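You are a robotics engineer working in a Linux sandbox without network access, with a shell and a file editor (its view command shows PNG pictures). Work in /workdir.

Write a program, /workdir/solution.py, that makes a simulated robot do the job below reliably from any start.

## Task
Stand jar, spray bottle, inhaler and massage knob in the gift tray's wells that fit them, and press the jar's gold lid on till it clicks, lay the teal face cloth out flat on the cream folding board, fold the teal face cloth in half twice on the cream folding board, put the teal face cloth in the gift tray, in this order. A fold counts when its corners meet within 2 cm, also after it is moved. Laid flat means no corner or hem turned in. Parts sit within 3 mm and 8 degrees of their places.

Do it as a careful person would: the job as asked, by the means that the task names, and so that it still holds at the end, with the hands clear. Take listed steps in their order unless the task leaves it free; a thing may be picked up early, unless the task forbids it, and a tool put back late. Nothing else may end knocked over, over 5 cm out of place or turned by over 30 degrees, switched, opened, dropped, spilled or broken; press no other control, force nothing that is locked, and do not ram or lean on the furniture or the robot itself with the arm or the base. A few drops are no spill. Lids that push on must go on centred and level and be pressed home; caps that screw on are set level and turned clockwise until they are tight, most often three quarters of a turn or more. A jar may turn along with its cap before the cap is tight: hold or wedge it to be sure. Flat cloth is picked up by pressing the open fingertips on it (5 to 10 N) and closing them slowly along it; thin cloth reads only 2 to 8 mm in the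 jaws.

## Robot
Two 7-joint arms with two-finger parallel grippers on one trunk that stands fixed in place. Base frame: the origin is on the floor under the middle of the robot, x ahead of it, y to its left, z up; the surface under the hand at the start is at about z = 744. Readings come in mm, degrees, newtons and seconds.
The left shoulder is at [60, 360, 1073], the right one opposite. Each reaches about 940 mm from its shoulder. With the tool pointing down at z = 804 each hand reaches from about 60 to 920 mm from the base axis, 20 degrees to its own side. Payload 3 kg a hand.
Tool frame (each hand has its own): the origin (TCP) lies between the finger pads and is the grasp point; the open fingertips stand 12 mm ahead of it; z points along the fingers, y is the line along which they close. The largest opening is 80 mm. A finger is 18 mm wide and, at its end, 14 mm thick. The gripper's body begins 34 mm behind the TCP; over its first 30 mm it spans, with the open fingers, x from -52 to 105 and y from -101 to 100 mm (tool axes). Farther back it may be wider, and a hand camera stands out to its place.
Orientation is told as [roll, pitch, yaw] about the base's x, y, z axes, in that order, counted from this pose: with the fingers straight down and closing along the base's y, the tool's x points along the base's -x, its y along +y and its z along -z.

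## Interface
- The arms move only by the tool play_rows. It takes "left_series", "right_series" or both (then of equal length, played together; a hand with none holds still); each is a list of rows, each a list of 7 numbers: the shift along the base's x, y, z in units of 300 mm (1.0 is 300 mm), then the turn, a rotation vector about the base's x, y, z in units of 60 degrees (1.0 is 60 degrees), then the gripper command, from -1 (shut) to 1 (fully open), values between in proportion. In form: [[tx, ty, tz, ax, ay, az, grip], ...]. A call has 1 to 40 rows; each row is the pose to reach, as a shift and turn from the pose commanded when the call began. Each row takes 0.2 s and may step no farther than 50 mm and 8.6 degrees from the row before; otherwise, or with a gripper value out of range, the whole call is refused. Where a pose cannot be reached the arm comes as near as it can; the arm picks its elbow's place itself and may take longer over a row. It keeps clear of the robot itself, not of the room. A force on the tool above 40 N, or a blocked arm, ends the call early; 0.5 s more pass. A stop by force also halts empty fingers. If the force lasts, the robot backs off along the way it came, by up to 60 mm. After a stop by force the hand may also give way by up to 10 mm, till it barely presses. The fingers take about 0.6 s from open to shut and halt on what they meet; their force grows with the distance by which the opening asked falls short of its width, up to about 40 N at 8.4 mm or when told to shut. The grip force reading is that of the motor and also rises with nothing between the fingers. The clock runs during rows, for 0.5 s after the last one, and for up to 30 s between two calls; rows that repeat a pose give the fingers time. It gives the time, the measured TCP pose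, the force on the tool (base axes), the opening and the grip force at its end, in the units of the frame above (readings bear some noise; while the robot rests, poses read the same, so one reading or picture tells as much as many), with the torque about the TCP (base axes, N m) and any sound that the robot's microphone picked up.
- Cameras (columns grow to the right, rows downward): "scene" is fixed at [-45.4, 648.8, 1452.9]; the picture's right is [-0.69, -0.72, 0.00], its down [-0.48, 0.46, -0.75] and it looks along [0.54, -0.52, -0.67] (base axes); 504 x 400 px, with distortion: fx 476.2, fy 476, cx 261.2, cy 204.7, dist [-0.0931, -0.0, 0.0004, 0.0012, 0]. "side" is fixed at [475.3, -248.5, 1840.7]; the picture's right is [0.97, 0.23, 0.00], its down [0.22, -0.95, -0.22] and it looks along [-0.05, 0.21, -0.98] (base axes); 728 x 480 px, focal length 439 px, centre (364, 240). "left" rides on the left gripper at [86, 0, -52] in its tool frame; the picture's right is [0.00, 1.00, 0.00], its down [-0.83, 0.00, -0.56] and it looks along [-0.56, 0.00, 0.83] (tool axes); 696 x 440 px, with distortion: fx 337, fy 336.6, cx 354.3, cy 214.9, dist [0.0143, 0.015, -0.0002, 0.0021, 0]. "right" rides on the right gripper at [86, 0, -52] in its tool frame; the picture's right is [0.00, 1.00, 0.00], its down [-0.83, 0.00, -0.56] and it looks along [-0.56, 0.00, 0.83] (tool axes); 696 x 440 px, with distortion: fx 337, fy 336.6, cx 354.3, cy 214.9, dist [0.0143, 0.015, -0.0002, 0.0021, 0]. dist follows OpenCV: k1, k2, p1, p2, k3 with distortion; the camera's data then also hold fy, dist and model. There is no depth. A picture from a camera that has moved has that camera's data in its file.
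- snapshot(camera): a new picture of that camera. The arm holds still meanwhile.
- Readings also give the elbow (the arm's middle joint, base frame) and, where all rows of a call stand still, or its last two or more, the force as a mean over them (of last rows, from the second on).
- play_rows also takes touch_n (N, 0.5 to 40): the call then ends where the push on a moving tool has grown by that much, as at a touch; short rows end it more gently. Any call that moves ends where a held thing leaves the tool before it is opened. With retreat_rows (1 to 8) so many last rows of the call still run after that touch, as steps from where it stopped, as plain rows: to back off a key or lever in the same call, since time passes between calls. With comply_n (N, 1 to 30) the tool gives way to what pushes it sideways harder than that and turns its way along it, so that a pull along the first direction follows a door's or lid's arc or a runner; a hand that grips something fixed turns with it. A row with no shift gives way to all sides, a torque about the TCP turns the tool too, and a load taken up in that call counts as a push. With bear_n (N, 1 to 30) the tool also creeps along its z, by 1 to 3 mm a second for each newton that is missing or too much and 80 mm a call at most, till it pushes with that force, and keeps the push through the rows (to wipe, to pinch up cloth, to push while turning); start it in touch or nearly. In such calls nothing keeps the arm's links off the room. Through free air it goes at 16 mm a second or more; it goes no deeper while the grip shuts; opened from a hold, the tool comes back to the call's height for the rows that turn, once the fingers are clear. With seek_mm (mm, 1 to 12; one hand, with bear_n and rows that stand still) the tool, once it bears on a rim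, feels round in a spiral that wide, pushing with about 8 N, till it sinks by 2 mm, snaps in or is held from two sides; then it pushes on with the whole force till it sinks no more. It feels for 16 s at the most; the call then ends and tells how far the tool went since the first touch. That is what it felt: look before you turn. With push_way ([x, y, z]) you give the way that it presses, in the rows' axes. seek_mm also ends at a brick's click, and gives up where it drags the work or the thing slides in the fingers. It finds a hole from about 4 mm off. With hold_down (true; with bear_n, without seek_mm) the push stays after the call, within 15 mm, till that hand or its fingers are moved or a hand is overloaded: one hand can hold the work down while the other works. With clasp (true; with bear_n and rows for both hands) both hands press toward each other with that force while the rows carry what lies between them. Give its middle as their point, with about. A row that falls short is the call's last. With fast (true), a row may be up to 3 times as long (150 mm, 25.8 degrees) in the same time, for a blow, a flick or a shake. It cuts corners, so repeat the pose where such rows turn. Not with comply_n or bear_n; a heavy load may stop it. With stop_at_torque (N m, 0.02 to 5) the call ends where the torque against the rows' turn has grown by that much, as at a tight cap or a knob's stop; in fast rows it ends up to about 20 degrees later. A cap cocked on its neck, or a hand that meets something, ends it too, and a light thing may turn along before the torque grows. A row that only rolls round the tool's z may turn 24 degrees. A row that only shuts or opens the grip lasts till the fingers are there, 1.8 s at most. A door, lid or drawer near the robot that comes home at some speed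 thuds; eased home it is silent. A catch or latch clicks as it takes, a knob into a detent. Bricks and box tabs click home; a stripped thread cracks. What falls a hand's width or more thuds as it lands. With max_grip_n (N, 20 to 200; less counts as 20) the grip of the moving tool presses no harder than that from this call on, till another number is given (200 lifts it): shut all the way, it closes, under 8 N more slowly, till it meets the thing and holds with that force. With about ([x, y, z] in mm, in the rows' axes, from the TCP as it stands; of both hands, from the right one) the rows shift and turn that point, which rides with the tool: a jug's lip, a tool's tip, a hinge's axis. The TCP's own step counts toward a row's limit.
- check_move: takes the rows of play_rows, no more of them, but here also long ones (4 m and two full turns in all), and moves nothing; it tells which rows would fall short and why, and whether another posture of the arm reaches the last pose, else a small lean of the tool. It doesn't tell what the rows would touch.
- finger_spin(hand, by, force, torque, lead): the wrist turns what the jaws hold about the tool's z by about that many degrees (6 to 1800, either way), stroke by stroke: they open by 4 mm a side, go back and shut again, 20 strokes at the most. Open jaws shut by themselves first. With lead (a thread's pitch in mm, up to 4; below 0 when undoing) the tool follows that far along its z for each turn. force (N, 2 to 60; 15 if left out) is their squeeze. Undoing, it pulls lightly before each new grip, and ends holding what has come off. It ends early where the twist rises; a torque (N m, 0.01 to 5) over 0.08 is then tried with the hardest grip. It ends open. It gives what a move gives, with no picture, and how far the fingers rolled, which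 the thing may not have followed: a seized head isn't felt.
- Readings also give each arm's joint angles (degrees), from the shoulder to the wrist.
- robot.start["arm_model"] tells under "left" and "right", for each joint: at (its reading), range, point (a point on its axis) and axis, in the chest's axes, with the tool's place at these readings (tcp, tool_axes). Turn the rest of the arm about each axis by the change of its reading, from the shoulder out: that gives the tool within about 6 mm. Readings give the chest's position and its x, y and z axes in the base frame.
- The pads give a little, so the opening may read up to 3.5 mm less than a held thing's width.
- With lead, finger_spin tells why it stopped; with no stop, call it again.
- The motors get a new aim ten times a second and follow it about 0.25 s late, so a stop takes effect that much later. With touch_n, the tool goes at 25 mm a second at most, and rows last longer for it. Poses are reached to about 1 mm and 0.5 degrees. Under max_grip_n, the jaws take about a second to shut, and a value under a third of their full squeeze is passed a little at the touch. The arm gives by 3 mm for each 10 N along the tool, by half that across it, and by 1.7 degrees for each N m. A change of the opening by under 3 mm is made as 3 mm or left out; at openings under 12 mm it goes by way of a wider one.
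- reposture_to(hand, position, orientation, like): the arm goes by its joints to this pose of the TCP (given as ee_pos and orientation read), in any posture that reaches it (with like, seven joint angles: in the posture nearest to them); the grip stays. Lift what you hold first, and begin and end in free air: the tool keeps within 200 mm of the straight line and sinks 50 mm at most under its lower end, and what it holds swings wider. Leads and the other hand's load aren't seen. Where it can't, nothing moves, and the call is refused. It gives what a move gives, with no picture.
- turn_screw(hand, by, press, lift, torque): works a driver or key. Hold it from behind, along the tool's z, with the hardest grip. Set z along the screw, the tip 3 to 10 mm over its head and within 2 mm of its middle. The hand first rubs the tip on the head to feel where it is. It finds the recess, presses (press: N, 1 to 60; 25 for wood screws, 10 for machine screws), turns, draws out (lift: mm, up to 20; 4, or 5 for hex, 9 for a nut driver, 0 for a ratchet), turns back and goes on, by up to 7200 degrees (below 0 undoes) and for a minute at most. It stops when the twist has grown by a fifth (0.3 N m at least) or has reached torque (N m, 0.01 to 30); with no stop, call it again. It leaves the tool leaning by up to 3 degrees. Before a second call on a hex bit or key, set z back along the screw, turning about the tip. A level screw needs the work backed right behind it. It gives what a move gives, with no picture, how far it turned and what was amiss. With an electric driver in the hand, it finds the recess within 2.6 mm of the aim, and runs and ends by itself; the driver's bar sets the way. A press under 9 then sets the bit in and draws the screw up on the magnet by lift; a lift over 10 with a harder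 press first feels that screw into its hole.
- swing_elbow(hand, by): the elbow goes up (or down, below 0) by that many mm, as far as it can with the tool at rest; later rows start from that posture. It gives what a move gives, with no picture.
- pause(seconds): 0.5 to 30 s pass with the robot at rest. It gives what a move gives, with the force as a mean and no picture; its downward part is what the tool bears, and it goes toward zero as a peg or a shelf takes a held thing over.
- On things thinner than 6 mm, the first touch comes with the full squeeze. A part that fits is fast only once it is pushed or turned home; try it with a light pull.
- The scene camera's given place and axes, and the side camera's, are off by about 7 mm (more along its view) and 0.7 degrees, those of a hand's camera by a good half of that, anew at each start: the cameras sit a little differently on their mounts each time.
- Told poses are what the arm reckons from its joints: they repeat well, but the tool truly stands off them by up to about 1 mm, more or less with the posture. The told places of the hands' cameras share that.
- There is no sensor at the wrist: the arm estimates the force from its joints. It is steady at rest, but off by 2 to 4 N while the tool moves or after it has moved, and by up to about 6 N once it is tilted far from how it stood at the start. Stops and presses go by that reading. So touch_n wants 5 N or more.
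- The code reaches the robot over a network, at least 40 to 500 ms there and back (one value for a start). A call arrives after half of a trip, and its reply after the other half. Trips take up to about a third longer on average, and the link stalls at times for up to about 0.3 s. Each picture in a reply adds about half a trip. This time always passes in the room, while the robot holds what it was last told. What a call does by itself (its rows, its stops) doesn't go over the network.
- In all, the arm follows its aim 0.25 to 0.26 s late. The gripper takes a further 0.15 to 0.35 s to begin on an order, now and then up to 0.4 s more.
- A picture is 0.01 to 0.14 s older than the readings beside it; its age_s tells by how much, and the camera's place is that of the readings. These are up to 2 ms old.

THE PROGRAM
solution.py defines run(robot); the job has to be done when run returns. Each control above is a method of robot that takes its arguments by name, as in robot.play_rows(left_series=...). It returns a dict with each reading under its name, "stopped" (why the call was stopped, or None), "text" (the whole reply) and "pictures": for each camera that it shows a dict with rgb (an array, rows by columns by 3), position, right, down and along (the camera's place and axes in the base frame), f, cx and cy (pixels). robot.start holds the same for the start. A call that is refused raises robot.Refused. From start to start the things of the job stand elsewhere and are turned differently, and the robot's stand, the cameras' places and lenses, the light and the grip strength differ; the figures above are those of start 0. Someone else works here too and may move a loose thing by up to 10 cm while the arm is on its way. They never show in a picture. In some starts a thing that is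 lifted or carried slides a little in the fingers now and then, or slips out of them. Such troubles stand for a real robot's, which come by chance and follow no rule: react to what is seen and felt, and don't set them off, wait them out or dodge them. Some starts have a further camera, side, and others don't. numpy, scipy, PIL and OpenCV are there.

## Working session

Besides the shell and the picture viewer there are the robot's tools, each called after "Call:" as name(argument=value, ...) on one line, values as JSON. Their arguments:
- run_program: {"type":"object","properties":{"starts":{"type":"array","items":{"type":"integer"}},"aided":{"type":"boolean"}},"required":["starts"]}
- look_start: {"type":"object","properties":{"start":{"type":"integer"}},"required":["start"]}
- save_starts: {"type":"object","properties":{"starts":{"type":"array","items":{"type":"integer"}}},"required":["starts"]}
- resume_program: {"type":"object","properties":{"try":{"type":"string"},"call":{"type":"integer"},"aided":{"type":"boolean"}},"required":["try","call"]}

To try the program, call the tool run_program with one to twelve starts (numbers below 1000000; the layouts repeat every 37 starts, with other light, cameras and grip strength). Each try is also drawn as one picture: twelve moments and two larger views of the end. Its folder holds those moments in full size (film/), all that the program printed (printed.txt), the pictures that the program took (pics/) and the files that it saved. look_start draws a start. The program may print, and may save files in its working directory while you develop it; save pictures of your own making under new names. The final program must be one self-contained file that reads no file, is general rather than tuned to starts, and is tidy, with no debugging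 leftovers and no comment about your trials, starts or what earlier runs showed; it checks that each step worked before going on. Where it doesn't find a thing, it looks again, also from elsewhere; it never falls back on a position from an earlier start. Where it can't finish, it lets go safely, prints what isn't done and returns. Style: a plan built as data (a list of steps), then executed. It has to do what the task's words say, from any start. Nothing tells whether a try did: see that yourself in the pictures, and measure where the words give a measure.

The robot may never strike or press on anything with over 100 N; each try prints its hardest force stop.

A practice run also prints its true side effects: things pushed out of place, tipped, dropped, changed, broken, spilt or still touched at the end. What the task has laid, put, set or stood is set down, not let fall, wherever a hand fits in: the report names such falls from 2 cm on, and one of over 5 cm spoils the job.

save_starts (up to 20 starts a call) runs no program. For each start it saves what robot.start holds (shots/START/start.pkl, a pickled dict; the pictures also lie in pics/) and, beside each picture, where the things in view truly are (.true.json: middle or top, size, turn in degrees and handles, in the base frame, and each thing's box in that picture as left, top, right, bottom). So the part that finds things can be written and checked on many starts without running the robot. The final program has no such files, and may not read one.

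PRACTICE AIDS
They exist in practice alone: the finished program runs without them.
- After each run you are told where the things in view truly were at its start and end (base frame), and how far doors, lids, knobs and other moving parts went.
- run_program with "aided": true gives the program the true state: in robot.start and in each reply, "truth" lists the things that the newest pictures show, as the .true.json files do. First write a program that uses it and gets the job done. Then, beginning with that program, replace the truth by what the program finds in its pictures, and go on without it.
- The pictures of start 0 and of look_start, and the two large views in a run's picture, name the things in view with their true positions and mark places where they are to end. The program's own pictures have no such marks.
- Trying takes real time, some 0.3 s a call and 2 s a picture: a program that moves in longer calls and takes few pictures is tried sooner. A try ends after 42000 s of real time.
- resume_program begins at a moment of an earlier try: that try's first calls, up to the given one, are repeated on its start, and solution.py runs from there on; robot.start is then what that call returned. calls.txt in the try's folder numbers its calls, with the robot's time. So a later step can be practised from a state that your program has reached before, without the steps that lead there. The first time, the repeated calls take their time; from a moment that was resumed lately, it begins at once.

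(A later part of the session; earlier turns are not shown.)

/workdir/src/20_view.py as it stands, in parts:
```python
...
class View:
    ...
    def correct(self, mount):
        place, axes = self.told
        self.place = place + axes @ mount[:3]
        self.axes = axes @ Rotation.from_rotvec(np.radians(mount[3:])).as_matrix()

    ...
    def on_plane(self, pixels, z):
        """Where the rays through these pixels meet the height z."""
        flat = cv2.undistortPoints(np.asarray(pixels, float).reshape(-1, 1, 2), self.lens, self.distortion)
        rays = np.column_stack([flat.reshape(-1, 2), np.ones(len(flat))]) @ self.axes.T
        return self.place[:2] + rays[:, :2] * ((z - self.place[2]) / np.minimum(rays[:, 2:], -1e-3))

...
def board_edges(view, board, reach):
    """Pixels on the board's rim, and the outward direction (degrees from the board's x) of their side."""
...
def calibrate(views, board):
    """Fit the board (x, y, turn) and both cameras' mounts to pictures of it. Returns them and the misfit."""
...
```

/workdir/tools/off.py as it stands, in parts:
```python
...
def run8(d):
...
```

```bash
cd /workdir; cat dev/base.py; cat dev/clothx.py; cat tools/off.py; cat scratch/t1.py; cat tools/mont.py
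```

```text
import math, time
import cv2
import numpy as np
from scipy.spatial.transform import Rotation as Rot

HANDS = ("left", "right")
DOWN = np.diag([-1.0, 1.0, -1.0])

def log(*a):
    with open('log.txt','a') as f: print(*a,file=f)

def unit(v):
    v = np.asarray(v, float)
    return v / max(np.linalg.norm(v), 1e-9)

def turn(axis, deg):
    return Rot.from_rotvec(unit(axis) * math.radians(deg)).as_matrix()

def tool(yaw=0.0, pitch=0.0, roll=0.0):
    return Rot.from_euler("xyz", [roll, pitch, yaw], degrees=True).as_matrix() @ DOWN

class View:
    def __init__(self, pic):
        self.rgb = np.ascontiguousarray(pic["rgb"]).astype(np.uint8)
        self.pos = np.array(pic["position"], float)
        axes = np.array([pic["right"], pic["down"], pic["along"]], float).T
        u, _, vt = np.linalg.svd(axes)
        self.axes = u @ vt
        self.K = np.array([[pic["f"], 0, pic["cx"]], [0, pic.get("fy", pic["f"]), pic["cy"]], [0, 0, 1.0]])
        self.dist = np.array(pic.get("dist", [0] * 5), float)
    def project(self, pts):
        pts = np.asarray(pts, float)
        c = (pts.reshape(-1, 3) - self.pos) @ self.axes
        z = np.maximum(c[:, 2], 1e-3)
        x, y = np.clip(c[:, 0] / z, -1.7, 1.7), np.clip(c[:, 1] / z, -1.7, 1.7)
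        k1, k2, p1, p2, k3 = self.dist
        r2 = x * x + y * y
        g = 1 + r2 * (k1 + r2 * (k2 + r2 * k3))
        u = x * g + 2 * p1 * x * y + p2 * (r2 + 2 * x * x)
        v = y * g + p1 * (r2 + 2 * y * y) + 2 * p2 * x * y
        px = np.stack([u * self.K[0, 0] + self.K[0, 2], v * self.K[1, 1] + self.K[1, 2]], 1)
        px[(c[:, 2] < 1) | (r2 > 2.5)] = -1e4
        return px.reshape(pts.shape[:-1] + (2,))
    def rays(self, px):
        n = cv2.undistortPoints(np.asarray(px, float).reshape(-1, 1, 2), self.K, self.dist).reshape(-1, 2)
        return np.c_[n, np.ones(len(n))] @ self.axes.T
    def on_plane(self, px, z):
        d = self.rays(px)
        return self.pos + d * ((z - self.pos[2]) / d[:, 2])[:, None]
    def plan(self, x0, x1, y0, y1, z, mm=1.0):
        xs, ys = np.arange(x1, x0, -mm), np.arange(y1, y0, -mm)
        X, Y = np.meshgrid(xs, ys, indexing='ij')
        px = self.project(np.stack([X, Y, np.full_like(X, z)], -1)).astype(np.float32)
        return cv2.remap(self.rgb, px[..., 0], px[..., 1], cv2.INTER_LINEAR)

class Bot:
    def __init__(self, robot):
        self.robot = robot
        self.last = robot.start
        self.grip = {h: (self.last[h + "_width"] / 40 - 1) if self.last[h + "_gripper_force"] < 3 else -1.0 for h in HANDS}
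        self.grip = {h: float(np.clip(g, -1, 1)) for h, g in self.grip.items()}
        self.truth = robot.start.get('truth')
    def pos(self, h): return np.array(self.last[h + "_ee_pos"], float)
    def axes(self, h): return Rot.from_euler("xyz", self.last[h + "_orientation"], degrees=True).as_matrix() @ DOWN
    def width(self, h): return self.last[h + "_width"]
    def force(self, h): return np.array(self.last[h + "_ft_force"], float)
    def look(self, cam):
        r = self.robot.snapshot(camera=cam)
        self.truth = r.get('truth')
        c = self.thing('teal face cloth') if self.truth else None
        log('look', cam, c and (c['own_corners'], c['lies_open'], c['top_z']))
        return View(r["pictures"][cam])
    def thing(self, name):
        return next((t for t in self.truth if t['name'] == name), None)
    def play(self, tracks, **kw):
        """tracks: hand -> list of (p, R, grip)"""
        n = max(len(t) for t in tracks.values())
        for a in range(0, n, 40):
            args = {}
            for h, t in tracks.items():
                t = (t + [t[-1]] * n)[a:min(a + 40, n)]
                p0, R0 = self.pos(h), self.axes(h)
                args[h + "_series"] = [[*((p - p0) / 300).tolist(), *(Rot.from_matrix(R @ R0.T).as_rotvec(degrees=True) / 60).tolist(), float(g)] for p, R, g in t]
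                self.grip[h] = t[-1][2]
            t0 = time.time()
            self.last = r = self.robot.play_rows(**args, **kw)
            self.truth = r.get('truth')
            log(f"[{r['clock']:.1f} real {time.time()-t0:.1f}]", *[f"{h} {r[h+'_ee_pos']} {r[h+'_orientation']} w{r[h+'_width']} gf{r[h+'_gripper_force']} F{r[h+'_ft_force']}" for h in tracks], r['stopped'] or '')
            if r["stopped"]: break
        return r
    def track(self, h, ways, step=45.0, spin=8.0, n=None):
        p0, R0, g0 = self.pos(h), self.axes(h), self.grip[h]
        out = []
        for i, w in enumerate(ways):
            p1 = p0 if w[0] is None else np.array(w[0], float)
            R1 = R0 if len(w) < 2 or w[1] is None else w[1]
            g1 = g0 if len(w) < 3 or w[2] is None else w[2]
            rv = Rot.from_matrix(R1 @ R0.T).as_rotvec()
            m = max(1, math.ceil(max(np.linalg.norm(p1 - p0) / step, math.degrees(np.linalg.norm(rv)) / spin)))
            if n is not None: m = n[i]
            out += [(p0 + (p1 - p0) * k / m, Rot.from_rotvec(rv * k / m).as_matrix() @ R0, g0 + (g1 - g0) * k / m) for k in range(1, m + 1)]
            p0, R0, g0 = p1, R1, g1
        return out
    def go(self, h, *ways, step=45.0, spin=8.0, **kw):
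        return self.play({h: self.track(h, ways, step, spin)}, **kw)
    def both(self, lw, rw, step=45.0, spin=8.0, **kw):
        def counts(h, ways):
            ls = [len(self.track(h, ways[:i], step, spin)) for i in range(len(ways) + 1)]
            return np.diff(ls)
        n = np.maximum(counts('left', lw), counts('right', rw))
        return self.play({'left': self.track('left', lw, n=n), 'right': self.track('right', rw, n=n)}, **kw)

def opening(mm): return float(np.clip(mm / 40 - 1, -1, 1))
def save(name, rgb): cv2.imwrite(name, cv2.cvtColor(rgb, cv2.COLOR_RGB2BGR))
from base import *
SH={'left':np.array([60,360,1073.]),'right':np.array([60,-360,1073.])}
def stretch(h,p,R):
    z=R[:,2]; a=np.array(p,float)-207*z-SH[h]; al=a@z; rad=np.linalg.norm(a-al*z)
    return math.hypot(al,rad-88)
def teal(rgb):
    f=cv2.GaussianBlur(rgb,(0,0),0.8).astype(np.float32)+2
    r,g,b=f[...,0],f[...,1],f[...,2]
    return (r<0.62*g)&(b>0.68*g)&(b<1.35*g)&(g>30)
class Plan:
    def __init__(s,v,B,z=747,half=(260,560)):
        s.x1,s.y1=B[0]+half[0],B[1]+half[1]
        s.im=v.plan(B[0]-half[0],s.x1,B[1]-260,s.y1,z)
    def xy(s,px): px=np.asarray(px,float); return np.stack([s.x1-px[...,1],s.y1-px[...,0]],-1)
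    def px(s,xy): xy=np.asarray(xy,float); return np.stack([s.y1-xy[...,1],s.x1-xy[...,0]],-1)
def silhouette(pl):
    m=cv2.morphologyEx(teal(pl.im).astype(np.uint8),cv2.MORPH_OPEN,np.ones((3,3),np.uint8))
    m=cv2.morphologyEx(m,cv2.MORPH_CLOSE,cv2.getStructuringElement(cv2.MORPH_ELLIPSE,(21,21)))
    c=max(cv2.findContours(m,cv2.RETR_EXTERNAL,cv2.CHAIN_APPROX_NONE)[0],key=cv2.contourArea)
    return pl.xy(c[:,0]),cv2.contourArea(c)
def view_pose(h,at,height=370):
    for pitch in (22,18,14,10,6,2,-2,-6,-10):
        R=tool(0,pitch); cam=np.array([at[0]-height*math.tan(math.radians(34-pitch-4)),at[1],744+height])
        p=cam-R@[86,0,-52]
        if stretch(h,p,R)<695: break
    return p,R
N=[0]
def dump(b,v,B,tag,marks=()):
    pl=Plan(v,B); im=pl.im.copy()
    c=b.thing('teal face cloth')
    if c:
        for i,q in enumerate(c['own_corners']):
            pt=tuple(int(a) for a in pl.px(v.on_plane(v.project(np.array([q])),747)[0,:2]))
            cv2.circle(im,pt,2,(255,0,0),-1); cv2.putText(im,f'{i}:{q[2]-747:.0f}',(pt[0]+4,pt[1]),0,0.5,(200,0,0),1)
    for q in marks: cv2.circle(im,tuple(int(a) for a in pl.px(np.array(q[:2]))),5,(0,0,255),1)
    N[0]+=1; save(f'd{N[0]:02d}_{tag}.png',im[:,0:] if tag=='heap' else im[:,300:])
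    return pl
def yaw_for(d,pref=0):
    y=math.degrees(math.atan2(d[1],d[0]))-90
    return (y-pref+90)%180-90+pref
def pinch(b,hs,w,steps=3,force=6):
    P={h:(b.pos(h),b.axes(h)) for h in hs}
    b.play({h:[(*P[h],opening(w))]*3+[(*P[h],opening(w*(1-k/steps))) for k in range(1,steps+1)] for h in hs},bear_n=force)
import sys,json,glob,os,time,re
sys.path.insert(0,'/workdir/tools')
from mont import mont
import numpy as np, cv2
def loadsrc(*pats):
    g={'__name__':'sol'}
    for f in sorted(glob.glob('/workdir/src/*.py')):
        exec(compile(open(f).read(),f,'exec'),g)
    return g
globals().update({k:v for k,v in loadsrc().items() if not k.startswith('__')})
def pic(f):
    d=json.load(open(f[:-4]+'.json')); d['rgb']=cv2.cvtColor(cv2.imread(f),cv2.COLOR_BGR2RGB); return d
def run8(d):
    m=json.load(open(d+'/meta.json')); fs=[f for f in sorted(glob.glob(d+'/pics/*.png')) if not os.path.basename(f).startswith('000')]
    out=[]
    for f,(c,tag,p,R) in zip(fs,m['tags']):
        v=View(pic(f)); v.tcp=np.array(p); v.R=np.array(R); v.f=f
        for s in (1,-1):
            v.hide(np.array([[x,s*y,z] for x in(-13,13) for y,z in((37,15),(57,15),(37,-20),(72,-20))])@v.R.T+v.tcp)
        out.append((c,tag,v))
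    return out,m['T']
def bgr(i): return cv2.cvtColor(i,cv2.COLOR_RGB2BGR)
import sys; sys.path.insert(0,'/workdir/tools')
from off import *
import pickle
np.set_printoptions(precision=2,suppress=True,linewidth=200)
M={}
for d in sorted(glob.glob('runs/008*')):
    vs,T=run8(d); t=time.time()
    b=find_board([v for c,tag,v in vs if tag=='survey']); t1=time.time()
    B,m,e=calibrate([(c,v) for c,tag,v in vs if tag in('survey','cal')],np.r_[b,0])
    tb=np.r_[T['cream folding board']['top'][:2],0]
    print(d[-7:],b-tb[:2],B-tb,m['left'],m['right'],round(e,2),round(t1-t,2),round(time.time()-t1,2)); M[d]=m
pickle.dump(M,open('scratch/m8.pkl','wb'))
import sys,cv2,numpy as np
def mont(files,out,cols,scale=1.0,labels=None):
    ims=[cv2.imread(f) if isinstance(f,str) else f for f in files]
    ims=[cv2.resize(i,None,fx=scale,fy=scale,interpolation=cv2.INTER_AREA if scale<1 else cv2.INTER_CUBIC) for i in ims]
    h=max(i.shape[0] for i in ims);w=max(i.shape[1] for i in ims)
    rows=(len(ims)+cols-1)//cols
    M=np.zeros((rows*h,cols*w,3),np.uint8)
    for k,i in enumerate(ims):
        r,c=divmod(k,cols);M[r*h:r*h+i.shape[0],c*w:c*w+i.shape[1]]=i
        lab=labels[k] if labels else (files[k][-28:] if isinstance(files[k],str) else str(k))
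        cv2.putText(M,lab,(c*w+3,r*h+14),0,0.45,(0,0,255),1)
    cv2.imwrite(out,M)
if __name__=='__main__':
    mont(sys.argv[4:],sys.argv[1],int(sys.argv[2]),float(sys.argv[3]))
```

```bash
cd /workdir; cat scratch/t2.py; cat scratch/t3.py; cat runs/008_start0/meta.json | head -c 6000; echo; ls runs/008_start0/pics; cat runs/008_start0/pics/003*.json
```

```text
import sys; sys.path.insert(0,'/workdir/tools')
from off import *
np.set_printoptions(precision=2,suppress=True,linewidth=200)
for d in sorted(glob.glob('runs/008*')):
    vs,T=run8(d)
    tb=np.r_[T['cream folding board']['top'][:2],0]
    V=[(c,v) for c,tag,v in vs if tag in('survey','cal')]
    B,m,e=calibrate(V,tb)
    print(d,e, [ (v.told[0]-v.tcp)@v.R for c,v in V[:2]], V[0][1].lens[0], V[1][1].lens[0])
    if d.endswith(('t0','t5')):
      for c,v in V:
        px,an=board_edges(v,B,8); a=np.radians(B[2]+an); o=v.on_plane(px,744)-B[:2]; r=o[:,0]*np.cos(a)+o[:,1]*np.sin(a)-183
        print('  ',c,(v.told[0]-v.tcp)@v.R,[(k,int((an==k).sum()),round(np.median(r[an==k]),2),round(np.std(r[an==k]),2)) for k in (0,90,180,270) if (an==k).any()])
    E=[board_edges(v,B,8) for c,v in V]
    def mis(x):
        out=[x[3:15]/np.tile([3,3,3,.35,.35,.35],2)]
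        for (c,v),(px,an) in zip(V,E):
            v.correct(x[3:15].reshape(2,6)[HANDS.index(c)])
            a=np.radians(x[2]+an); o=v.on_plane(px,744)-x[:2]; out.append(o[:,0]*np.cos(a)+o[:,1]*np.sin(a)-183-x[15])
        return np.concatenate(out)
    f=least_squares(mis,np.r_[B,m['left'],m['right'],0],loss='cauchy')
    print('   free size',f.x[:3]-tb,f.x[3:],np.median(abs(f.fun[12:])).round(2))
import sys; sys.path.insert(0,'/workdir/tools')
from off import *
np.set_printoptions(precision=2,suppress=True,linewidth=200)
a=math.radians(34)
N=np.array([[0,1,0],[-math.cos(a),0,-math.sin(a)],[-math.sin(a),0,math.cos(a)]]).T
for d in ['runs/008_start0','runs/008_start5']:
    vs,T=run8(d)
    for h in HANDS:
      for c,tag,v in vs:
        if c==h: print(c,tag[:6],v.tcp,'base off',v.told[0]-v.tcp-v.R@[86,0,-52],'rot base',Rotation.from_matrix(v.told[1]@(v.R@N).T).as_rotvec(degrees=True),json.load(open(v.f[:-4]+'.json'))['age_s'])
{"tags": [["left", "survey", [480.1, 400.2, 1129.2], [[-0.9777817475099506, 0.0013794730409831706, -0.20962097054091725], [0.001706552818814657, 0.9999975923629043, -0.0013794730409831706], [0.20961856290382178, -0.001706552818814657, -0.9777817475099506]]], ["right", "survey", [480.3, -99.9, 1129.7], [[-0.9785074947477455, -0.0013854322418219653, -0.2062066034345032], [-0.0017078194879844996, 0.9999975819621265, 0.0013854322418219653], [0.20620418539662966, 0.0017078194879844996, -0.9785074947477455]]], ["right", "cal", [475.2, 24.9, 1011.4], [[-0.9777832367586062, -0.0007317053332573905, -0.20961728583580305], [0.0, 0.9999939076577904, -0.0034906514152237326], [0.20961856290382178, -0.0034131004391734702, -0.977777279768521]]], ["right", "cal", [463.7, -15.9, 953.8], [[-0.4160690225989874, -0.9061770548143065, -0.07569487275630143], [-0.8922628983731765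, 0.4228950139660587, -0.15819837973046932], [0.1753667260919871, 0.001718281326326454, -0.9845016804907251]]], ["right", "cal", [466.0, -9.2, 953.7], [[-0.6955714210617193, 0.7085484531645774, -0.11890957791643561], [0.6980036709042643, 0.7056600680203154, 0.12179796306069754], [0.17020949916603254, 0.0017198603572034718, -0.9854063976218137]]], ["left", "cal", [474.2, 24.3, 1011.9], [[-0.9792228106217657, 0.0014157108940034235, -0.20278235357316968], [1.0842021724855044e-19, 0.9999756307053947, 0.0069812602979615525], [0.20278729535651244, 0.006836209330652057, -0.9791989476526095]]], ["left", "cal", [465.3, 66.9, 953.6], [[-0.4159390370527918, 0.9057632287043966, -0.08116459192642507], [0.8919841434697939, 0.42372840818936264, 0.15753895991711656], [0.17708474031958332, -0.0068709257233438015, -0.9841716238165221]]], ["left", "cal", [465.0, 58.5, 954.4], [[-0.6955714210617195, -0.707701047623225, -0.12385324135915995], [-0.6980036709042645, 0.7064931748661152, -0.11686859831352636], [0.1702094991660326, 0.005159560115654736, -0.9853943907558342]]], ["left", "items", [550.3, 363.7, 1033.1], [[-0.9258691746288098, -0.0004264092643385276, -0.37784400173524774], [-0.0016159481948197396, 0.9999946865122252, 0.002831193873264443], [0.37784078681846706, 0.0032318914671810328, -0.9258649440895503]]], ["right", "wells", [404.5, -316.8, 960.6], [[-0.9854078984834901, 0.0, -0.17020949916603256], [0.0, 0.9999999999999999, 0.0], [0.17020949916603256, 0.0, -0.9854078984834901]]], ["left", "green balm jar", [511.9, 438.4, 859.7], [[-0.9999939076577904, 0.0034906301489807763, -1.2184647302603444e-05], [0.003490651415223732, 0.9999878153526974, -0.0034906301489807763], [0.0, -0.003490651415223732, -0.9999939076577904]]], ["right", "wells", [425.7, -385.4, 829.7], [[-0.9999619230641714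, 3.0461293487399116e-05, -0.008726482333333375], [1.6940658945086007e-21, 0.9999939076577905, 0.003490651415223732], [0.008726535498373936, 0.003490518501913794, -0.9999558309539396]]], ["left", "sealed spray bottle", [607.1, 462.7, 860.6], [[-0.9999801999887297, -0.005242048106010903, 0.00348145977354811], [-0.005235931932136122, 0.9999847372823579, 0.0017635813380897745], [-0.0034906514152237326, 0.001745317732760636, -0.9999923845803574]]], ["right", "wells", [424.8, -315.8, 830.0], [[-0.9402866948700669, -0.34037616750695737, 0.00223518312479204], [-0.34037903178548007, 0.9402877317244174, -0.0010470383608564755], [-0.0017453283658983088, -0.001745325707611866, -0.9999969538288951]]], ["left", "white inhaler stick", [657.6, 347.8, 860.7], [[-0.9999923845803572, 0.003487599946112452, -0.001751407407420841], [0.0034906460986589443, 0.9999923952134787, -0.0017392254091093337], [0.0017453283658983086, -0.001745325707611866, -0.9999969538288952]]], ["right", "wells", [426.0, -246.5, 830.0], [[-0.9402823984533734, 0.3403795502130501, 0.003282218081266991], [0.340377476504349, 0.9402881270104188, -0.0011881463586644009], [-0.0034906514152237317, 1.0842021724855044e-19, -0.9999939076577903]]], ["left", "wooden massage knob", [421.4, 235.7, 859.9], [[-0.9999923845803574, 0.0034845378531669006, -0.0017574917469903467], [0.003490646098658945, 0.9999878366189082, -0.0034845378531669], [0.001745328365898309, -0.0034906460986589448, -0.9999923845803574]]], ["right", "wells", [365.6, -316.2, 879.8], [[-0.9999939076577904, -6.092332930453056e-06, 0.0034906460986589448], [0.0, 0.9999984769132877, 0.0017453283658983088], [-0.003490651415223732, 0.0017453177327606355, -0.9999923845803572]]], ["left", "gold lid", [563.1, 275.6, 860.0], [[-0.9999969538288953, -0.0017514100564119375, 0.001739222741559935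], [-0.0017453257076118663, 0.9999923739472358, 0.0034936922512054367], [-0.0017453283658983088, 0.0034906460986589443, -0.9999923845803573]]]], "T": {"brown gift tray": {"name": "brown gift tray", "centre": [522.0, -301.0, 755.0], "size": [206.0, 268.0, 30.0], "yaw": 99.0, "tilt": 0, "foot_top_z": [740.0, 770.0]}, "green balm jar": {"name": "green balm jar", "centre": [542.0, 438.0, 759.0], "size": [44.0, 44.0, 38.0], "yaw": -14.0, "tilt": 0, "foot_top_z": [740.0, 778.0]}, "sealed spray bottle": {"name": "sealed spray bottle", "centre": [637.0, 462.0, 779.0], "size": [30.0, 30.0, 78.0], "yaw": -94.0, "tilt": 0, "foot_top_z": [740.0, 818.0]}, "white inhaler stick": {"name": "white inhaler stick", "centre": [687.0, 348.0, 773.0], "size": [17.0, 17.0, 66.0], "yaw": -50.0, "tilt": 0, "foot_top_z": [740.0, 805.0]}, "wooden massage knob": {"name": "wooden massage knob", "centre": [452.0, 235.0, 769.0], "size": [37.0, 37.0, 58.0], "yaw": -108.0, "tilt": 0, "foot_top_z": [740.0, 798.0]}, "gold lid": {"name": "gold lid", "centre": [593.0, 276.0, 748.0], "size": [44.0, 44.0, 16.0], "yaw": -10.0, "tilt": 0, "foot_top_z": [740.0, 756.0]}, "teal face cloth": {"name": "teal face cloth", "centre": [394.0, 374.0, 762.0], "corners": [[334.0, 304.0, 747.0], [395.0, 250.0, 743.0], [434.0, 507.0, 743.0], [399.0, 501.0, 744.0]], "top_z": 801.0, "own_corners": [[477.0, 422.0, 753.0], [417.0, 305.0, 743.0], [395.0, 250.0, 743.0], [434.0, 507.0, 743.0]], "lies_open": 0.28}, "cream folding board": {"name": "cream
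000_left.json
000_left.png
000_right.json
000_right.png
000_scene.json
000_scene.png
000_side.json
000_side.png
002_left.json
002_left.png
003_right.json
003_right.png
005_right.json
005_right.png
008_right.json
008_right.png
010_right.json
010_right.png
013_left.json
013_left.png
015_left.json
015_left.png
018_left.json
018_left.png
020_left.json
020_left.png
021_right.json
021_right.png
024_left.json
024_left.png
025_right.json
025_right.png
027_left.json
027_left.png
028_right.json
028_right.png
030_left.json
030_left.png
031_right.json
031_right.png
034_left.json
034_left.png
035_right.json
035_right.png
037_left.json
037_left.png
{"position": [405.1, -100.8, 1198.7], "right": [-0.003, 1.0, 0.0009], "down": [0.9251, 0.0025, 0.3799], "along": [0.3799, 0.002, -0.9251], "f": 337.0, "cx": 354.3, "cy": 214.9, "fy": 336.6, "dist": [0.0143, 0.015, -0.0002, 0.0021, 0], "model": "radial", "age_s": 0.054}
```

View /workdir/start0/pics/000_scene.png

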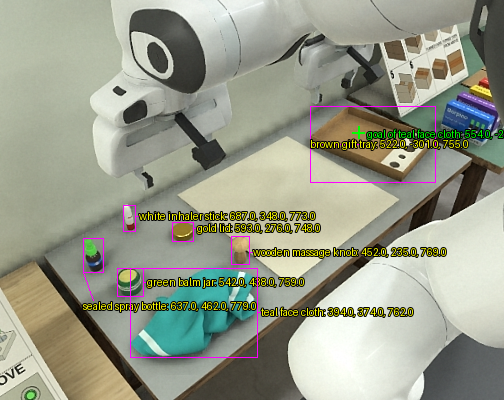

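```bash
cd /workdir; python3 scratch/t3.py; cat > scratch/t4.py <<'E'
import sys; sys.path.insert(0,'/workdir/tools')
from off import *
np.set_printoptions(precision=2,suppress=True,linewidth=200)
a=math.radians(34)
N=np.array([[0,1,0],[-math.cos(a),0,-math.sin(a)],[-math.sin(a),0,math.cos(a)]]).T
for d in sorted(glob.glob('runs/008*')):
    vs,T=run8(d)
    tb=np.r_[T['cream folding board']['top'][:2],0]
    V=[(c,v) for c,tag,v in vs if tag in('survey','cal')]
    B,m,e=calibrate(V,tb)
    E=[board_edges(v,B,8) for c,v in V]
    told=[v.told for c,v in V]
    print(d)
    for mode in ('told','tcp','tcp+axes','told+base'):
        for (c,v),t in zip(V,told):
            v.told=t
            if mode=='tcp': v.told=(v.tcp+v.R@[86,0,-52],t[1])
            if mode=='tcp+axes': v.told=(v.tcp+v.R@[86,0,-52],v.R@N)
        def mis(x):
            out=[x[3:15]/np.tile([3,3,3,.35,.35,.35],2),x[16:]/2]
            for (c,v),(px,an) in zip(V,E):
                v.correct(x[3:15].reshape(2,6)[HANDS.index(c)])
                if mode=='told+base': v.place=v.place+np.r_[x[16:].reshape(2,2)[HANDS.index(c)],0]
                a=np.radians(x[2]+an); o=v.on_plane(px,744)-x[:2]; out.append(o[:,0]*np.cos(a)+o[:,1]*np.sin(a)-183-x[15])
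            return np.concatenate(out)
        f=least_squares(mis,np.r_[B,m['left'],m['right'],0,0,0,0,0],loss='cauchy')
        print(f'   {mode:10s}',f.x[:3]-tb,f.x[3:9],f.x[9:15],f.x[15:],np.median(abs(f.fun[16:])).round(2),round(f.cost))
E
python3 scratch/t4.py
```

```text
left survey [ 480.1  400.2 1129.2] base off [-2.51 -0.92  0.23] rot base [ 0.02 -0.16  0.1 ] 0.032
left cal [ 474.2   24.3 1011.9] base off [-2.13 -0.44  0.04] rot base [-0.08 -0.21  0.11] 0.035
left cal [465.3  66.9 953.6] base off [-2.45 -0.42 -0.11] rot base [-0.21 -0.09  0.09] 0.037
left cal [465.   58.5 954.4] base off [-2.42 -1.15 -0.08] rot base [ 0.09 -0.12  0.03] 0.05
left items [ 550.3  363.7 1033.1] base off [-2.22 -0.81  0.36] rot base [-0.02 -0.15  0.09] 0.056
left green  [511.9 438.4 859.7] base off [-2.3  -0.78  0.3 ] rot base [-0.04 -0.18  0.05] 0.041
left sealed [607.1 462.7 860.6] base off [-2.52 -0.46  0.1 ] rot base [-0.04 -0.16 -0.01] 0.025
left white  [657.6 347.8 860.7] base off [-2.29 -0.89 -0.45] rot base [-0.1  -0.1   0.07] 0.049
left wooden [421.4 235.7 859.9] base off [-2.29 -0.78 -0.15] rot base [ 0.01 -0.18  0.06] 0.034
left gold l [563.1 275.6 860. ] base off [-2.51 -0.67 -0.05] rot base [-0.   -0.2   0.05] 0.029
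right survey [ 480.3  -99.9 1129.7] base off [-1.77 -0.68  0.38] rot base [-0.05 -0.23  0.09] 0.054
right cal [ 475.2   24.9 1011.4] base off [-1.61 -0.08  0.13] rot base [-0.03 -0.23  0.13] 0.041
right cal [463.7 -15.9 953.8] base off [-0.95 -1.29 -0.18] rot base [ 0.24 -0.04  0.02] 0.052
right cal [466.   -9.2 953.7] base off [-1.16 -0.39  0.02] rot base [-0.16 -0.1   0.1 ] 0.043
right wells [ 404.5 -316.8  960.6] base off [-1.01 -0.7  -0.08] rot base [-0.01 -0.23  0.05] 0.045
right wells [ 425.7 -385.4  829.7] base off [-0.96 -0.62 -0.15] rot base [ 0.   -0.19  0.02] 0.053
right wells [ 424.8 -315.8  830. ] base off [-1.12 -0.78 -0.25] rot base [ 0.1  -0.19  0.02] 0.037
right wells [ 426.  -246.5  830. ] base off [-1.67 -0.53 -0.3 ] rot base [-0.03 -0.13  0.16] 0.027
right wells [ 365.6 -316.2  879.8] base off [-1.02 -0.41 -0.3 ] rot base [-0.03 -0.19  0.06] 0.023
left survey [ 479.4  399.6 1130.2] base off [-0.45 -2.28  0.31] rot base [-0.01 -0.15  0.  ] 0.038
left cal [ 675.1   24.  1010.2] base off [-1.29 -0.31  0.56] rot base [-0.22 -0.38  0.09] 0.028
left cal [664.2  67.6 954.9] base off [-0.66 -2.01  0.35] rot base [-0.32 -0.09  0.2 ] 0.026
left cal [665.7  58.7 953.4] base off [-0.61 -2.58  0.16] rot base [ 0.11 -0.23 -0.13] 0.056
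left items [ 728.9  365.5 1039.1] base off [-0.71 -3.13 -0.7 ] rot base [ 0.21 -0.25  0.07] 0.054
left green  [810.7 354.3 860.1] base off [-1.07 -2.33 -1.15] rot base [-0.08 -0.29  0.01] 0.033
left sealed [734.6 394.6 857.9] base off [-0.23 -2.2   0.35] rot base [-0.08 -0.21 -0.04] 0.051
left white  [864.9 245.7 860.7] base off [-0.5 -1.7 -0. ] rot base [-0.08 -0.24 -0.03] 0.03
left wooden [877.4 386.6 859.7] base off [-0.59 -2.21  0.02] rot base [-0.07 -0.32  0.04] 0.032
left gold l [545.1 243.4 859.8] base off [ 0.37 -2.72  1.15] rot base [-0.18  0.13 -0.04] 0.041
right survey [ 479.1 -100.8 1129.9] base off [ 0.81 -1.23  0.7 ] rot base [-0.04 -0.04  0.03] 0.04
right cal [ 676.2   23.2 1012.4] base off [-0.49 -0.81  0.02] rot base [-0.13 -0.22  0.06] 0.039
right cal [663.6 -13.8 952.5] base off [ 0.33 -1.25 -0.11] rot base [ 0.18 -0.16 -0.04] 0.028
right cal [665.9  -9.2 954.7] base off [-0.35 -0.94 -0.25] rot base [-0.21 -0.16  0.24] 0.03
right wells [ 754.  -323.2  960.1] base off [-0.61 -0.63 -0.98] rot base [-0.03 -0.36 -0.  ] 0.027
right wells [ 774.6 -393.1  830. ] base off [-0.62 -1.   -0.5 ] rot base [-0.09 -0.2  -0.04] 0.028
right wells [ 773.6 -323.2  829.3] base off [-0.19 -0.96 -0.35] rot base [-0.   -0.29 -0.03] 0.037
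right wells [ 774.5 -252.9  829.9] base off [-0.19 -0.49  0.  ] rot base [-0.17 -0.23 -0.04] 0.056
right wells [ 714.4 -323.4  880.5] base off [-0.09 -0.88 -0.15] rot base [-0.05 -0.22 -0.02] 0.051
runs/008_start0
   told       [-2.4  -0.04  0.21] [ 1.07  2.55 -8.96 -0.16  0.04 -0.05] [-1.42 -1.77  8.28 -0.    0.1  -0.39] [ 2.76 -0.   -0.    0.    0.  ] 0.4 95
   tcp        [-0.84  0.76  0.15] [ 0.77  1.27 -7.77 -0.24  0.08  0.03] [-0.45 -1.79  9.6   0.04  0.04 -0.32] [ 1.95  0.    0.    0.   -0.  ] 0.28 46
   tcp+axes   [-0.89  1.04  0.12] [ 0.42  1.22 -7.67 -0.43  0.13 -0.01] [ 0.2  -1.99  9.76 -0.2   0.01 -0.42] [1.86 0.   0.   0.   0.  ] 0.32 58
   told+base  [-2.2  -0.06  0.01] [ 0.67  1.52 -8.4  -0.22  0.04  0.09] [-0.23 -1.37  9.38 -0.05 -0.04 -0.19] [ 2.37  1.41  0.15 -1.41 -0.15] 0.19 34
runs/008_start1
   told       [ 1.53  0.3  -0.06] [-2.01 -4.34  2.61 -0.37  0.44 -0.27] [ 0.89 -0.06  3.29 -0.3  -0.18  0.05] [ 2.38 -0.    0.    0.    0.  ] 0.33 53
   tcp        [ 1.03 -0.8  -0.12] [-0.81 -4.27  2.11 -0.37  0.36 -0.26] [-0.17 -1.35  2.97 -0.36 -0.14  0.17] [ 2.61  0.   -0.   -0.    0.  ] 0.24 32
   tcp+axes   [ 0.03 -0.72 -0.09] [-1.22 -4.71  2.88 -0.59  0.36 -0.3 ] [ 0.12 -1.73  3.67 -0.54 -0.14  0.1 ] [ 1.98 -0.   -0.   -0.    0.  ] 0.23 41
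   told+base  [1.4  0.54 0.1 ] [-0.96 -4.17  3.95 -0.36  0.42 -0.46] [ 0.77 -0.75  4.61 -0.32 -0.19 -0.08] [ 1.53 -0.74 -0.71  0.74  0.71] 0.15 17
runs/008_start11
   told       [-1.38 -0.27  0.25] [ 1.83  2.02 -3.07  0.29 -0.35  0.03] [ 0.39 -3.93 -0.44 -0.09  0.05 -0.05] [ 1.24 -0.    0.    0.   -0.  ] 0.2 27
   tcp        [-0.38  0.14  0.08] [ 1.15  1.87 -4.83  0.3  -0.33  0.17] [-0.53 -3.7  -1.75 -0.06  0.11  0.14] [ 2.1  0.  -0.  -0.  -0. ] 0.14 16
   tcp+axes   [-0.48 -0.16  0.02] [ 0.99  1.55 -5.84  0.05 -0.29  0.19] [ 0.15 -2.36 -2.79 -0.08  0.01  0.17] [ 2.66  0.    0.   -0.    0.  ] 0.14 19
   told+base  [-1.37 -0.35  0.21] [ 1.85  1.89 -3.04  0.29 -0.36  0.07] [ 0.13 -3.84 -0.36 -0.09  0.05 -0.  ] [ 1.2   0.23 -0.13 -0.23  0.13] 0.17 24
runs/008_start14
   told       [-0.35 -2.16  0.05] [ 3.09  0.09  0.55  0.11 -0.24  0.13] [-5.22  6.76  3.84  0.02 -0.21  0.07] [ 1.18  0.   -0.    0.    0.  ] 0.14 21
   tcp        [ 0.2  -0.5   0.07] [ 3.08 -0.11  0.27  0.13 -0.28  0.12] [-3.8   5.21  3.57 -0.09 -0.3   0.04] [ 1.2  0.  -0.  -0.  -0. ] 0.13 16
   tcp+axes   [-0.41  0.24 -0.09] [ 3.3  -0.72 -0.81 -0.15 -0.3   0.29] [-3.44  4.66  2.48 -0.33 -0.32  0.12] [ 1.6 -0.  -0.  -0.  -0. ] 0.18 30
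   told+base  [-0.32 -1.72  0.03] [ 3.05  0.05  0.29  0.1  -0.26  0.16] [-3.8   5.82  3.24 -0.07 -0.27  0.1 ] [ 1.34 -0.01  0.67  0.01 -0.67] 0.12 15
runs/008_start26
   told       [-0.57  1.71 -0.06] [ 0.58 -2.75 -0.69 -0.24 -0.28 -0.1 ] [-3.09 -0.36  0.2   0.14  0.36 -0.37] [ 1.57 -0.   -0.    0.    0.  ] 0.18 24
   tcp        [-0.46 -0.47 -0.08] [ 0.12 -2.74 -0.59 -0.18 -0.27 -0.1 ] [-4.06 -0.8   0.29  0.16  0.33 -0.36] [ 1.35  0.   -0.   -0.    0.  ] 0.13 18
   tcp+axes   [-0.19 -0.4  -0.06] [ 0.66 -2.67 -0.78 -0.39 -0.31 -0.25] [-3.46  0.1  -0.18  0.06  0.26 -0.5 ] [ 1.51 -0.   -0.    0.   -0.  ] 0.15 21
   told+base  [ 0.86  1.01 -0.09] [ 0.55 -2.8  -0.6  -0.24 -0.28 -0.07] [-4.22  2.35  1.41  0.14  0.34 -0.35] [ 1.51  1.49 -0.69 -1.49  0.69] 0.15 21
runs/008_start28
   told       [-0.79 -0.15  0.14] [-1.3  -0.72 -0.98 -0.24 -0.08 -0.34] [-6.11  1.71 -2.62 -0.22  0.14 -0.18] [ 1.55  0.    0.    0.   -0.  ] 0.19 26
   tcp        [0.17 0.76 0.09] [-0.97 -1.27 -1.42 -0.26 -0.11 -0.29] [-6.71  1.02 -2.92 -0.27  0.27 -0.13] [ 1.64  0.   -0.    0.    0.  ] 0.17 27
   tcp+axes   [-0.19  0.81  0.13] [-2.06 -1.22 -1.18 -0.41  0.   -0.24] [-8.07  0.83 -2.68 -0.46  0.39  0.  ] [ 1.46  0.   -0.    0.    0.  ] 0.24 50
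   told+base  [-0.77 -0.29  0.04] [-1.33 -1.11 -1.14 -0.27 -0.1  -0.26] [-6.29  1.96 -2.66 -0.21  0.13 -0.08] [ 1.6   0.4  -0.04 -0.4   0.04] 0.11 19
runs/008_start5
   told       [-0.14 -1.97  0.43] [ 1.44  0.07 -6.14 -0.03  0.25 -0.71] [ 1.78  0.34  4.81  0.18  0.15 -0.25] [0.9 0.  0.  0.  0. ] 0.45 88
   tcp        [-0.14 -1.09  0.21] [ 0.59 -0.45 -7.38 -0.07  0.21 -0.32] [ 1.11 -1.19  3.56  0.02  0.18 -0.06] [ 1.53 -0.   -0.    0.   -0.  ] 0.41 83
   tcp+axes   [-0.81 -0.44  0.49] [-0.53 -1.88 -6.8  -0.49  0.39 -0.67] [ 2.05  0.56  4.37  0.08  0.11 -0.44] [ 1.06 -0.   -0.    0.   -0.  ] 0.46 84
   told+base  [-0.24 -2.5   0.18] [-0.4  -0.32 -7.7  -0.07  0.26 -0.32] [ 1.76  0.95  3.22  0.2   0.18 -0.07] [ 1.92  0.86  1.19 -0.86 -1.19] 0.22 31
runs/008_start8
   told       [ 0.7  -1.47 -0.05] [ 2.78 -1.    6.66 -0.1  -0.14 -0.42] [-0.89 -0.13 -1.53 -0.03 -0.27 -0.15] [1.48 0.   0.   0.   0.  ] 0.2 25
   tcp        [ 0.3  -0.42 -0.01] [ 2.64 -1.    6.1  -0.1  -0.14 -0.44] [-0.26 -0.93 -2.3  -0.09 -0.27 -0.17] [ 1.87 -0.    0.   -0.   -0.  ] 0.14 18
   tcp+axes   [-0.11  0.06 -0.05] [ 3.11 -1.7   6.59 -0.39 -0.22 -0.34] [ 0.49 -0.68 -1.62 -0.22 -0.4  -0.09] [ 1.44 -0.    0.    0.   -0.  ] 0.2 25
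   told+base  [ 0.77 -1.4   0.01] [ 2.53 -0.86  6.12 -0.11 -0.12 -0.47] [-0.61 -0.24 -2.16 -0.04 -0.27 -0.21] [ 1.87 -0.21  0.29  0.21 -0.29] 0.16 21
```

```bash
cd /workdir; cat > scratch/t4.py <<'E'
import sys; sys.path.insert(0,'/workdir/tools')
from off import *
np.set_printoptions(precision=2,suppress=True,linewidth=200)
for d in sorted(glob.glob('runs/008*')):
    vs,T=run8(d)
    tb=np.r_[T['cream folding board']['top'][:2],0]
    V=[(c,v) for c,tag,v in vs if tag in('survey','cal')]
    B,m,e=calibrate(V,tb)
    E=[board_edges(v,B,8) for c,v in V]
    told=[v.told for c,v in V]
    off={h:np.mean([v.told[0]-v.tcp-v.R@[86,0,-52] for c,v in V if c==h],0) for h in HANDS}
    print(d,off)
    for mode in ('tcp','mean','mean+base'):
        for (c,v),t in zip(V,told):
            v.told=t
            if mode=='tcp': v.told=(v.tcp+v.R@[86,0,-52],t[1])
            if mode.startswith('mean'): v.told=(t[0]-off[c],t[1])
        def mis(x):
            out=[x[3:15]/np.tile([3,3,6,.35,.35,.35],2),x[16:]/1,[(x[15]-1.6)/0.4]]
            for (c,v),(px,an) in zip(V,E):
                v.correct(x[3:15].reshape(2,6)[HANDS.index(c)])
                if mode.endswith('+base'): v.place=v.place+np.r_[x[16:].reshape(2,2)[HANDS.index(c)],0]
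                a=np.radians(x[2]+an); o=v.on_plane(px,744)-x[:2]; out.append(o[:,0]*np.cos(a)+o[:,1]*np.sin(a)-183-x[15])
            return np.concatenate(out)
        f=least_squares(mis,np.r_[B,m['left'],m['right'],0,0,0,0,0],loss='cauchy')
        print(f'   {mode:10s}',f.x[:3]-tb,f.x[3:9],f.x[9:15],f.x[15:],np.median(abs(f.fun[16:])).round(2),round(f.cost))
E
python3 scratch/t4.py; python3 tools/mont.py scratch/m1.png 3 0.9 runs/008_start0/pics/0{24,27,30,34,37}_left.png runs/008_start0/pics/0{21,25,28,31}_right.png
```

```text
runs/008_start0 {'left': array([-2.38, -0.73,  0.02]), 'right': array([-1.38, -0.61,  0.09])}
   tcp        [-0.86  0.75  0.15] [ 0.73  1.26 -7.67 -0.24  0.08  0.03] [-0.44 -1.78  9.69  0.04  0.04 -0.32] [ 1.89 -0.    0.   -0.    0.  ] 0.29 45
   mean       [-0.34  0.8   0.15] [ 0.9   2.28 -8.45 -0.18  0.07 -0.01] [-0.57 -1.91  8.95 -0.06  0.04 -0.34] [ 2.44  0.   -0.   -0.    0.  ] 0.36 62
   mean+base  [-0.34  0.61  0.01] [ 0.65  1.54 -8.34 -0.22  0.04  0.1 ] [-0.22 -1.32  9.38 -0.05 -0.04 -0.19] [ 2.32  0.91  0.08 -0.91 -0.08] 0.2 34
runs/008_start1 {'left': array([1.  , 1.26, 0.01]), 'right': array([ 0.02,  0.38, -0.38])}
   tcp        [ 1.   -0.79 -0.11] [-0.77 -4.32  2.29 -0.38  0.35 -0.27] [-0.16 -1.39  3.17 -0.36 -0.13  0.16] [ 2.51 -0.   -0.    0.   -0.  ] 0.24 32
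   mean       [ 0.94 -0.35  0.05] [-1.31 -4.32  3.52 -0.37  0.43 -0.4 ] [ 0.8  -0.69  4.59 -0.31 -0.18 -0.04] [ 1.78  0.   -0.   -0.   -0.  ] 0.22 22
   mean+base  [ 0.9  -0.28  0.1 ] [-0.97 -4.17  3.93 -0.36  0.42 -0.46] [ 0.78 -0.91  4.94 -0.32 -0.19 -0.08] [ 1.54 -0.25 -0.27  0.25  0.27] 0.15 17
runs/008_start11 {'left': array([-1.5 , -0.85,  0.13]), 'right': array([-0.55, -0.55, -0.26])}
   tcp        [-0.4   0.14  0.08] [ 1.18  1.84 -4.72  0.3  -0.33  0.16] [-0.54 -3.72 -1.64 -0.06  0.11  0.13] [ 2.04 -0.    0.    0.    0.  ] 0.14 16
   mean       [-0.27  0.26  0.13] [ 1.44  1.89 -3.86  0.28 -0.35  0.15] [ 0.08 -3.73 -0.75 -0.09  0.06  0.06] [ 1.61  0.    0.   -0.    0.  ] 0.18 29
   mean+base  [-0.31  0.34  0.2 ] [ 1.78  1.99 -3.4   0.29 -0.35  0.08] [ 0.14 -3.9  -0.36 -0.09  0.05  0.01] [ 1.34 -0.23 -0.25  0.23  0.25] 0.17 24
runs/008_start14 {'left': array([-0.93, -1.97,  0.11]), 'right': array([-0.98, -0.84, -0.34])}
   tcp        [ 0.21 -0.5   0.07] [ 3.09 -0.13  0.16  0.13 -0.28  0.12] [-3.87  5.22  3.48 -0.09 -0.29  0.04] [ 1.26  0.    0.   -0.    0.  ] 0.14 16
   mean       [ 0.63 -0.38  0.04] [ 3.07  0.1   0.12  0.1  -0.26  0.15] [-4.09  5.81  3.54 -0.06 -0.26  0.09] [ 1.38  0.   -0.   -0.   -0.  ] 0.12 15
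   mean+base  [ 0.64 -0.32  0.03] [ 3.06  0.09  0.09  0.1  -0.26  0.15] [-3.88  5.68  3.46 -0.07 -0.26  0.09] [ 1.4  0.   0.1 -0.  -0.1] 0.12 14
runs/008_start26 {'left': array([-0.6 ,  1.93,  0.1 ]), 'right': array([-0.74,  0.84, -0.05])}
   tcp        [-0.44 -0.48 -0.07] [ 0.11 -2.72 -0.73 -0.18 -0.26 -0.11] [-4.09 -0.77  0.12  0.16  0.33 -0.37] [ 1.44  0.    0.    0.   -0.  ] 0.13 18
   mean       [ 0.03 -0.2  -0.06] [ 0.59 -2.71 -0.78 -0.24 -0.27 -0.1 ] [-4.18 -0.46  0.21  0.14  0.36 -0.37] [ 1.57  0.   -0.    0.   -0.  ] 0.17 24
   mean+base  [ 0.36 -0.38 -0.09] [ 0.55 -2.75 -0.73 -0.24 -0.28 -0.08] [-4.26  2.22  1.36  0.14  0.34 -0.35] [ 1.54  0.38 -0.15 -2.61  0.15] 0.15 21
runs/008_start28 {'left': array([-1.58, -0.79,  0.16]), 'right': array([-0.98, -0.53,  0.13])}
   tcp        [0.17 0.76 0.09] [-0.97 -1.27 -1.42 -0.26 -0.11 -0.29] [-6.71  1.02 -2.93 -0.27  0.27 -0.13] [ 1.64  0.   -0.    0.   -0.  ] 0.17 27
   mean       [0.52 0.41 0.07] [-1.48 -0.98 -1.42 -0.27 -0.09 -0.27] [-6.16  1.95 -2.96 -0.22  0.14 -0.11] [ 1.71  0.   -0.    0.    0.  ] 0.13 21
   mean+base  [0.52 0.37 0.04] [-1.34 -1.04 -1.31 -0.27 -0.1  -0.26] [-6.28  2.02 -2.81 -0.21  0.13 -0.07] [ 1.62  0.1  -0.17 -0.1   0.17] 0.11 19
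runs/008_start5 {'left': array([-0.75, -1.8 ,  0.35]), 'right': array([ 0.07, -1.06,  0.09])}
   tcp        [-0.13 -1.09  0.21] [ 0.58 -0.44 -7.42 -0.07  0.21 -0.32] [ 1.11 -1.18  3.51  0.02  0.18 -0.05] [ 1.55 -0.    0.   -0.   -0.  ] 0.4 82
   mean       [ 0.09 -0.87  0.33] [ 0.58 -0.03 -6.95 -0.06  0.26 -0.54] [ 1.65  0.62  4.12  0.19  0.15 -0.16] [ 1.27 -0.    0.   -0.    0.  ] 0.33 57
   mean+base  [ 0.07 -1.06  0.19] [-0.34 -0.23 -7.83 -0.07  0.25 -0.32] [ 1.75  0.95  3.33  0.2   0.18 -0.09] [ 1.81  0.44  0.79 -0.44 -0.79] 0.21 30
runs/008_start8 {'left': array([ 0.41, -1.27, -0.01]), 'right': array([ 0.1 , -0.43,  0.01])}
   tcp        [ 0.28 -0.42 -0.01] [ 2.66 -1.02  6.24 -0.1  -0.15 -0.43] [-0.28 -0.95 -2.16 -0.09 -0.27 -0.18] [ 1.78  0.   -0.   -0.    0.  ] 0.14 18
   mean       [ 0.51 -0.58 -0.01] [ 2.41 -0.93  6.01 -0.12 -0.12 -0.44] [-0.54 -0.19 -2.28 -0.04 -0.27 -0.2 ] [ 1.95 -0.   -0.    0.   -0.  ] 0.17 21
   mean+base  [ 0.49 -0.55  0.01] [ 2.57 -0.88  6.3  -0.11 -0.12 -0.47] [-0.64 -0.25 -2.   -0.04 -0.26 -0.22] [ 1.77 -0.06 -0.15  0.06  0.15] 0.17 21
```

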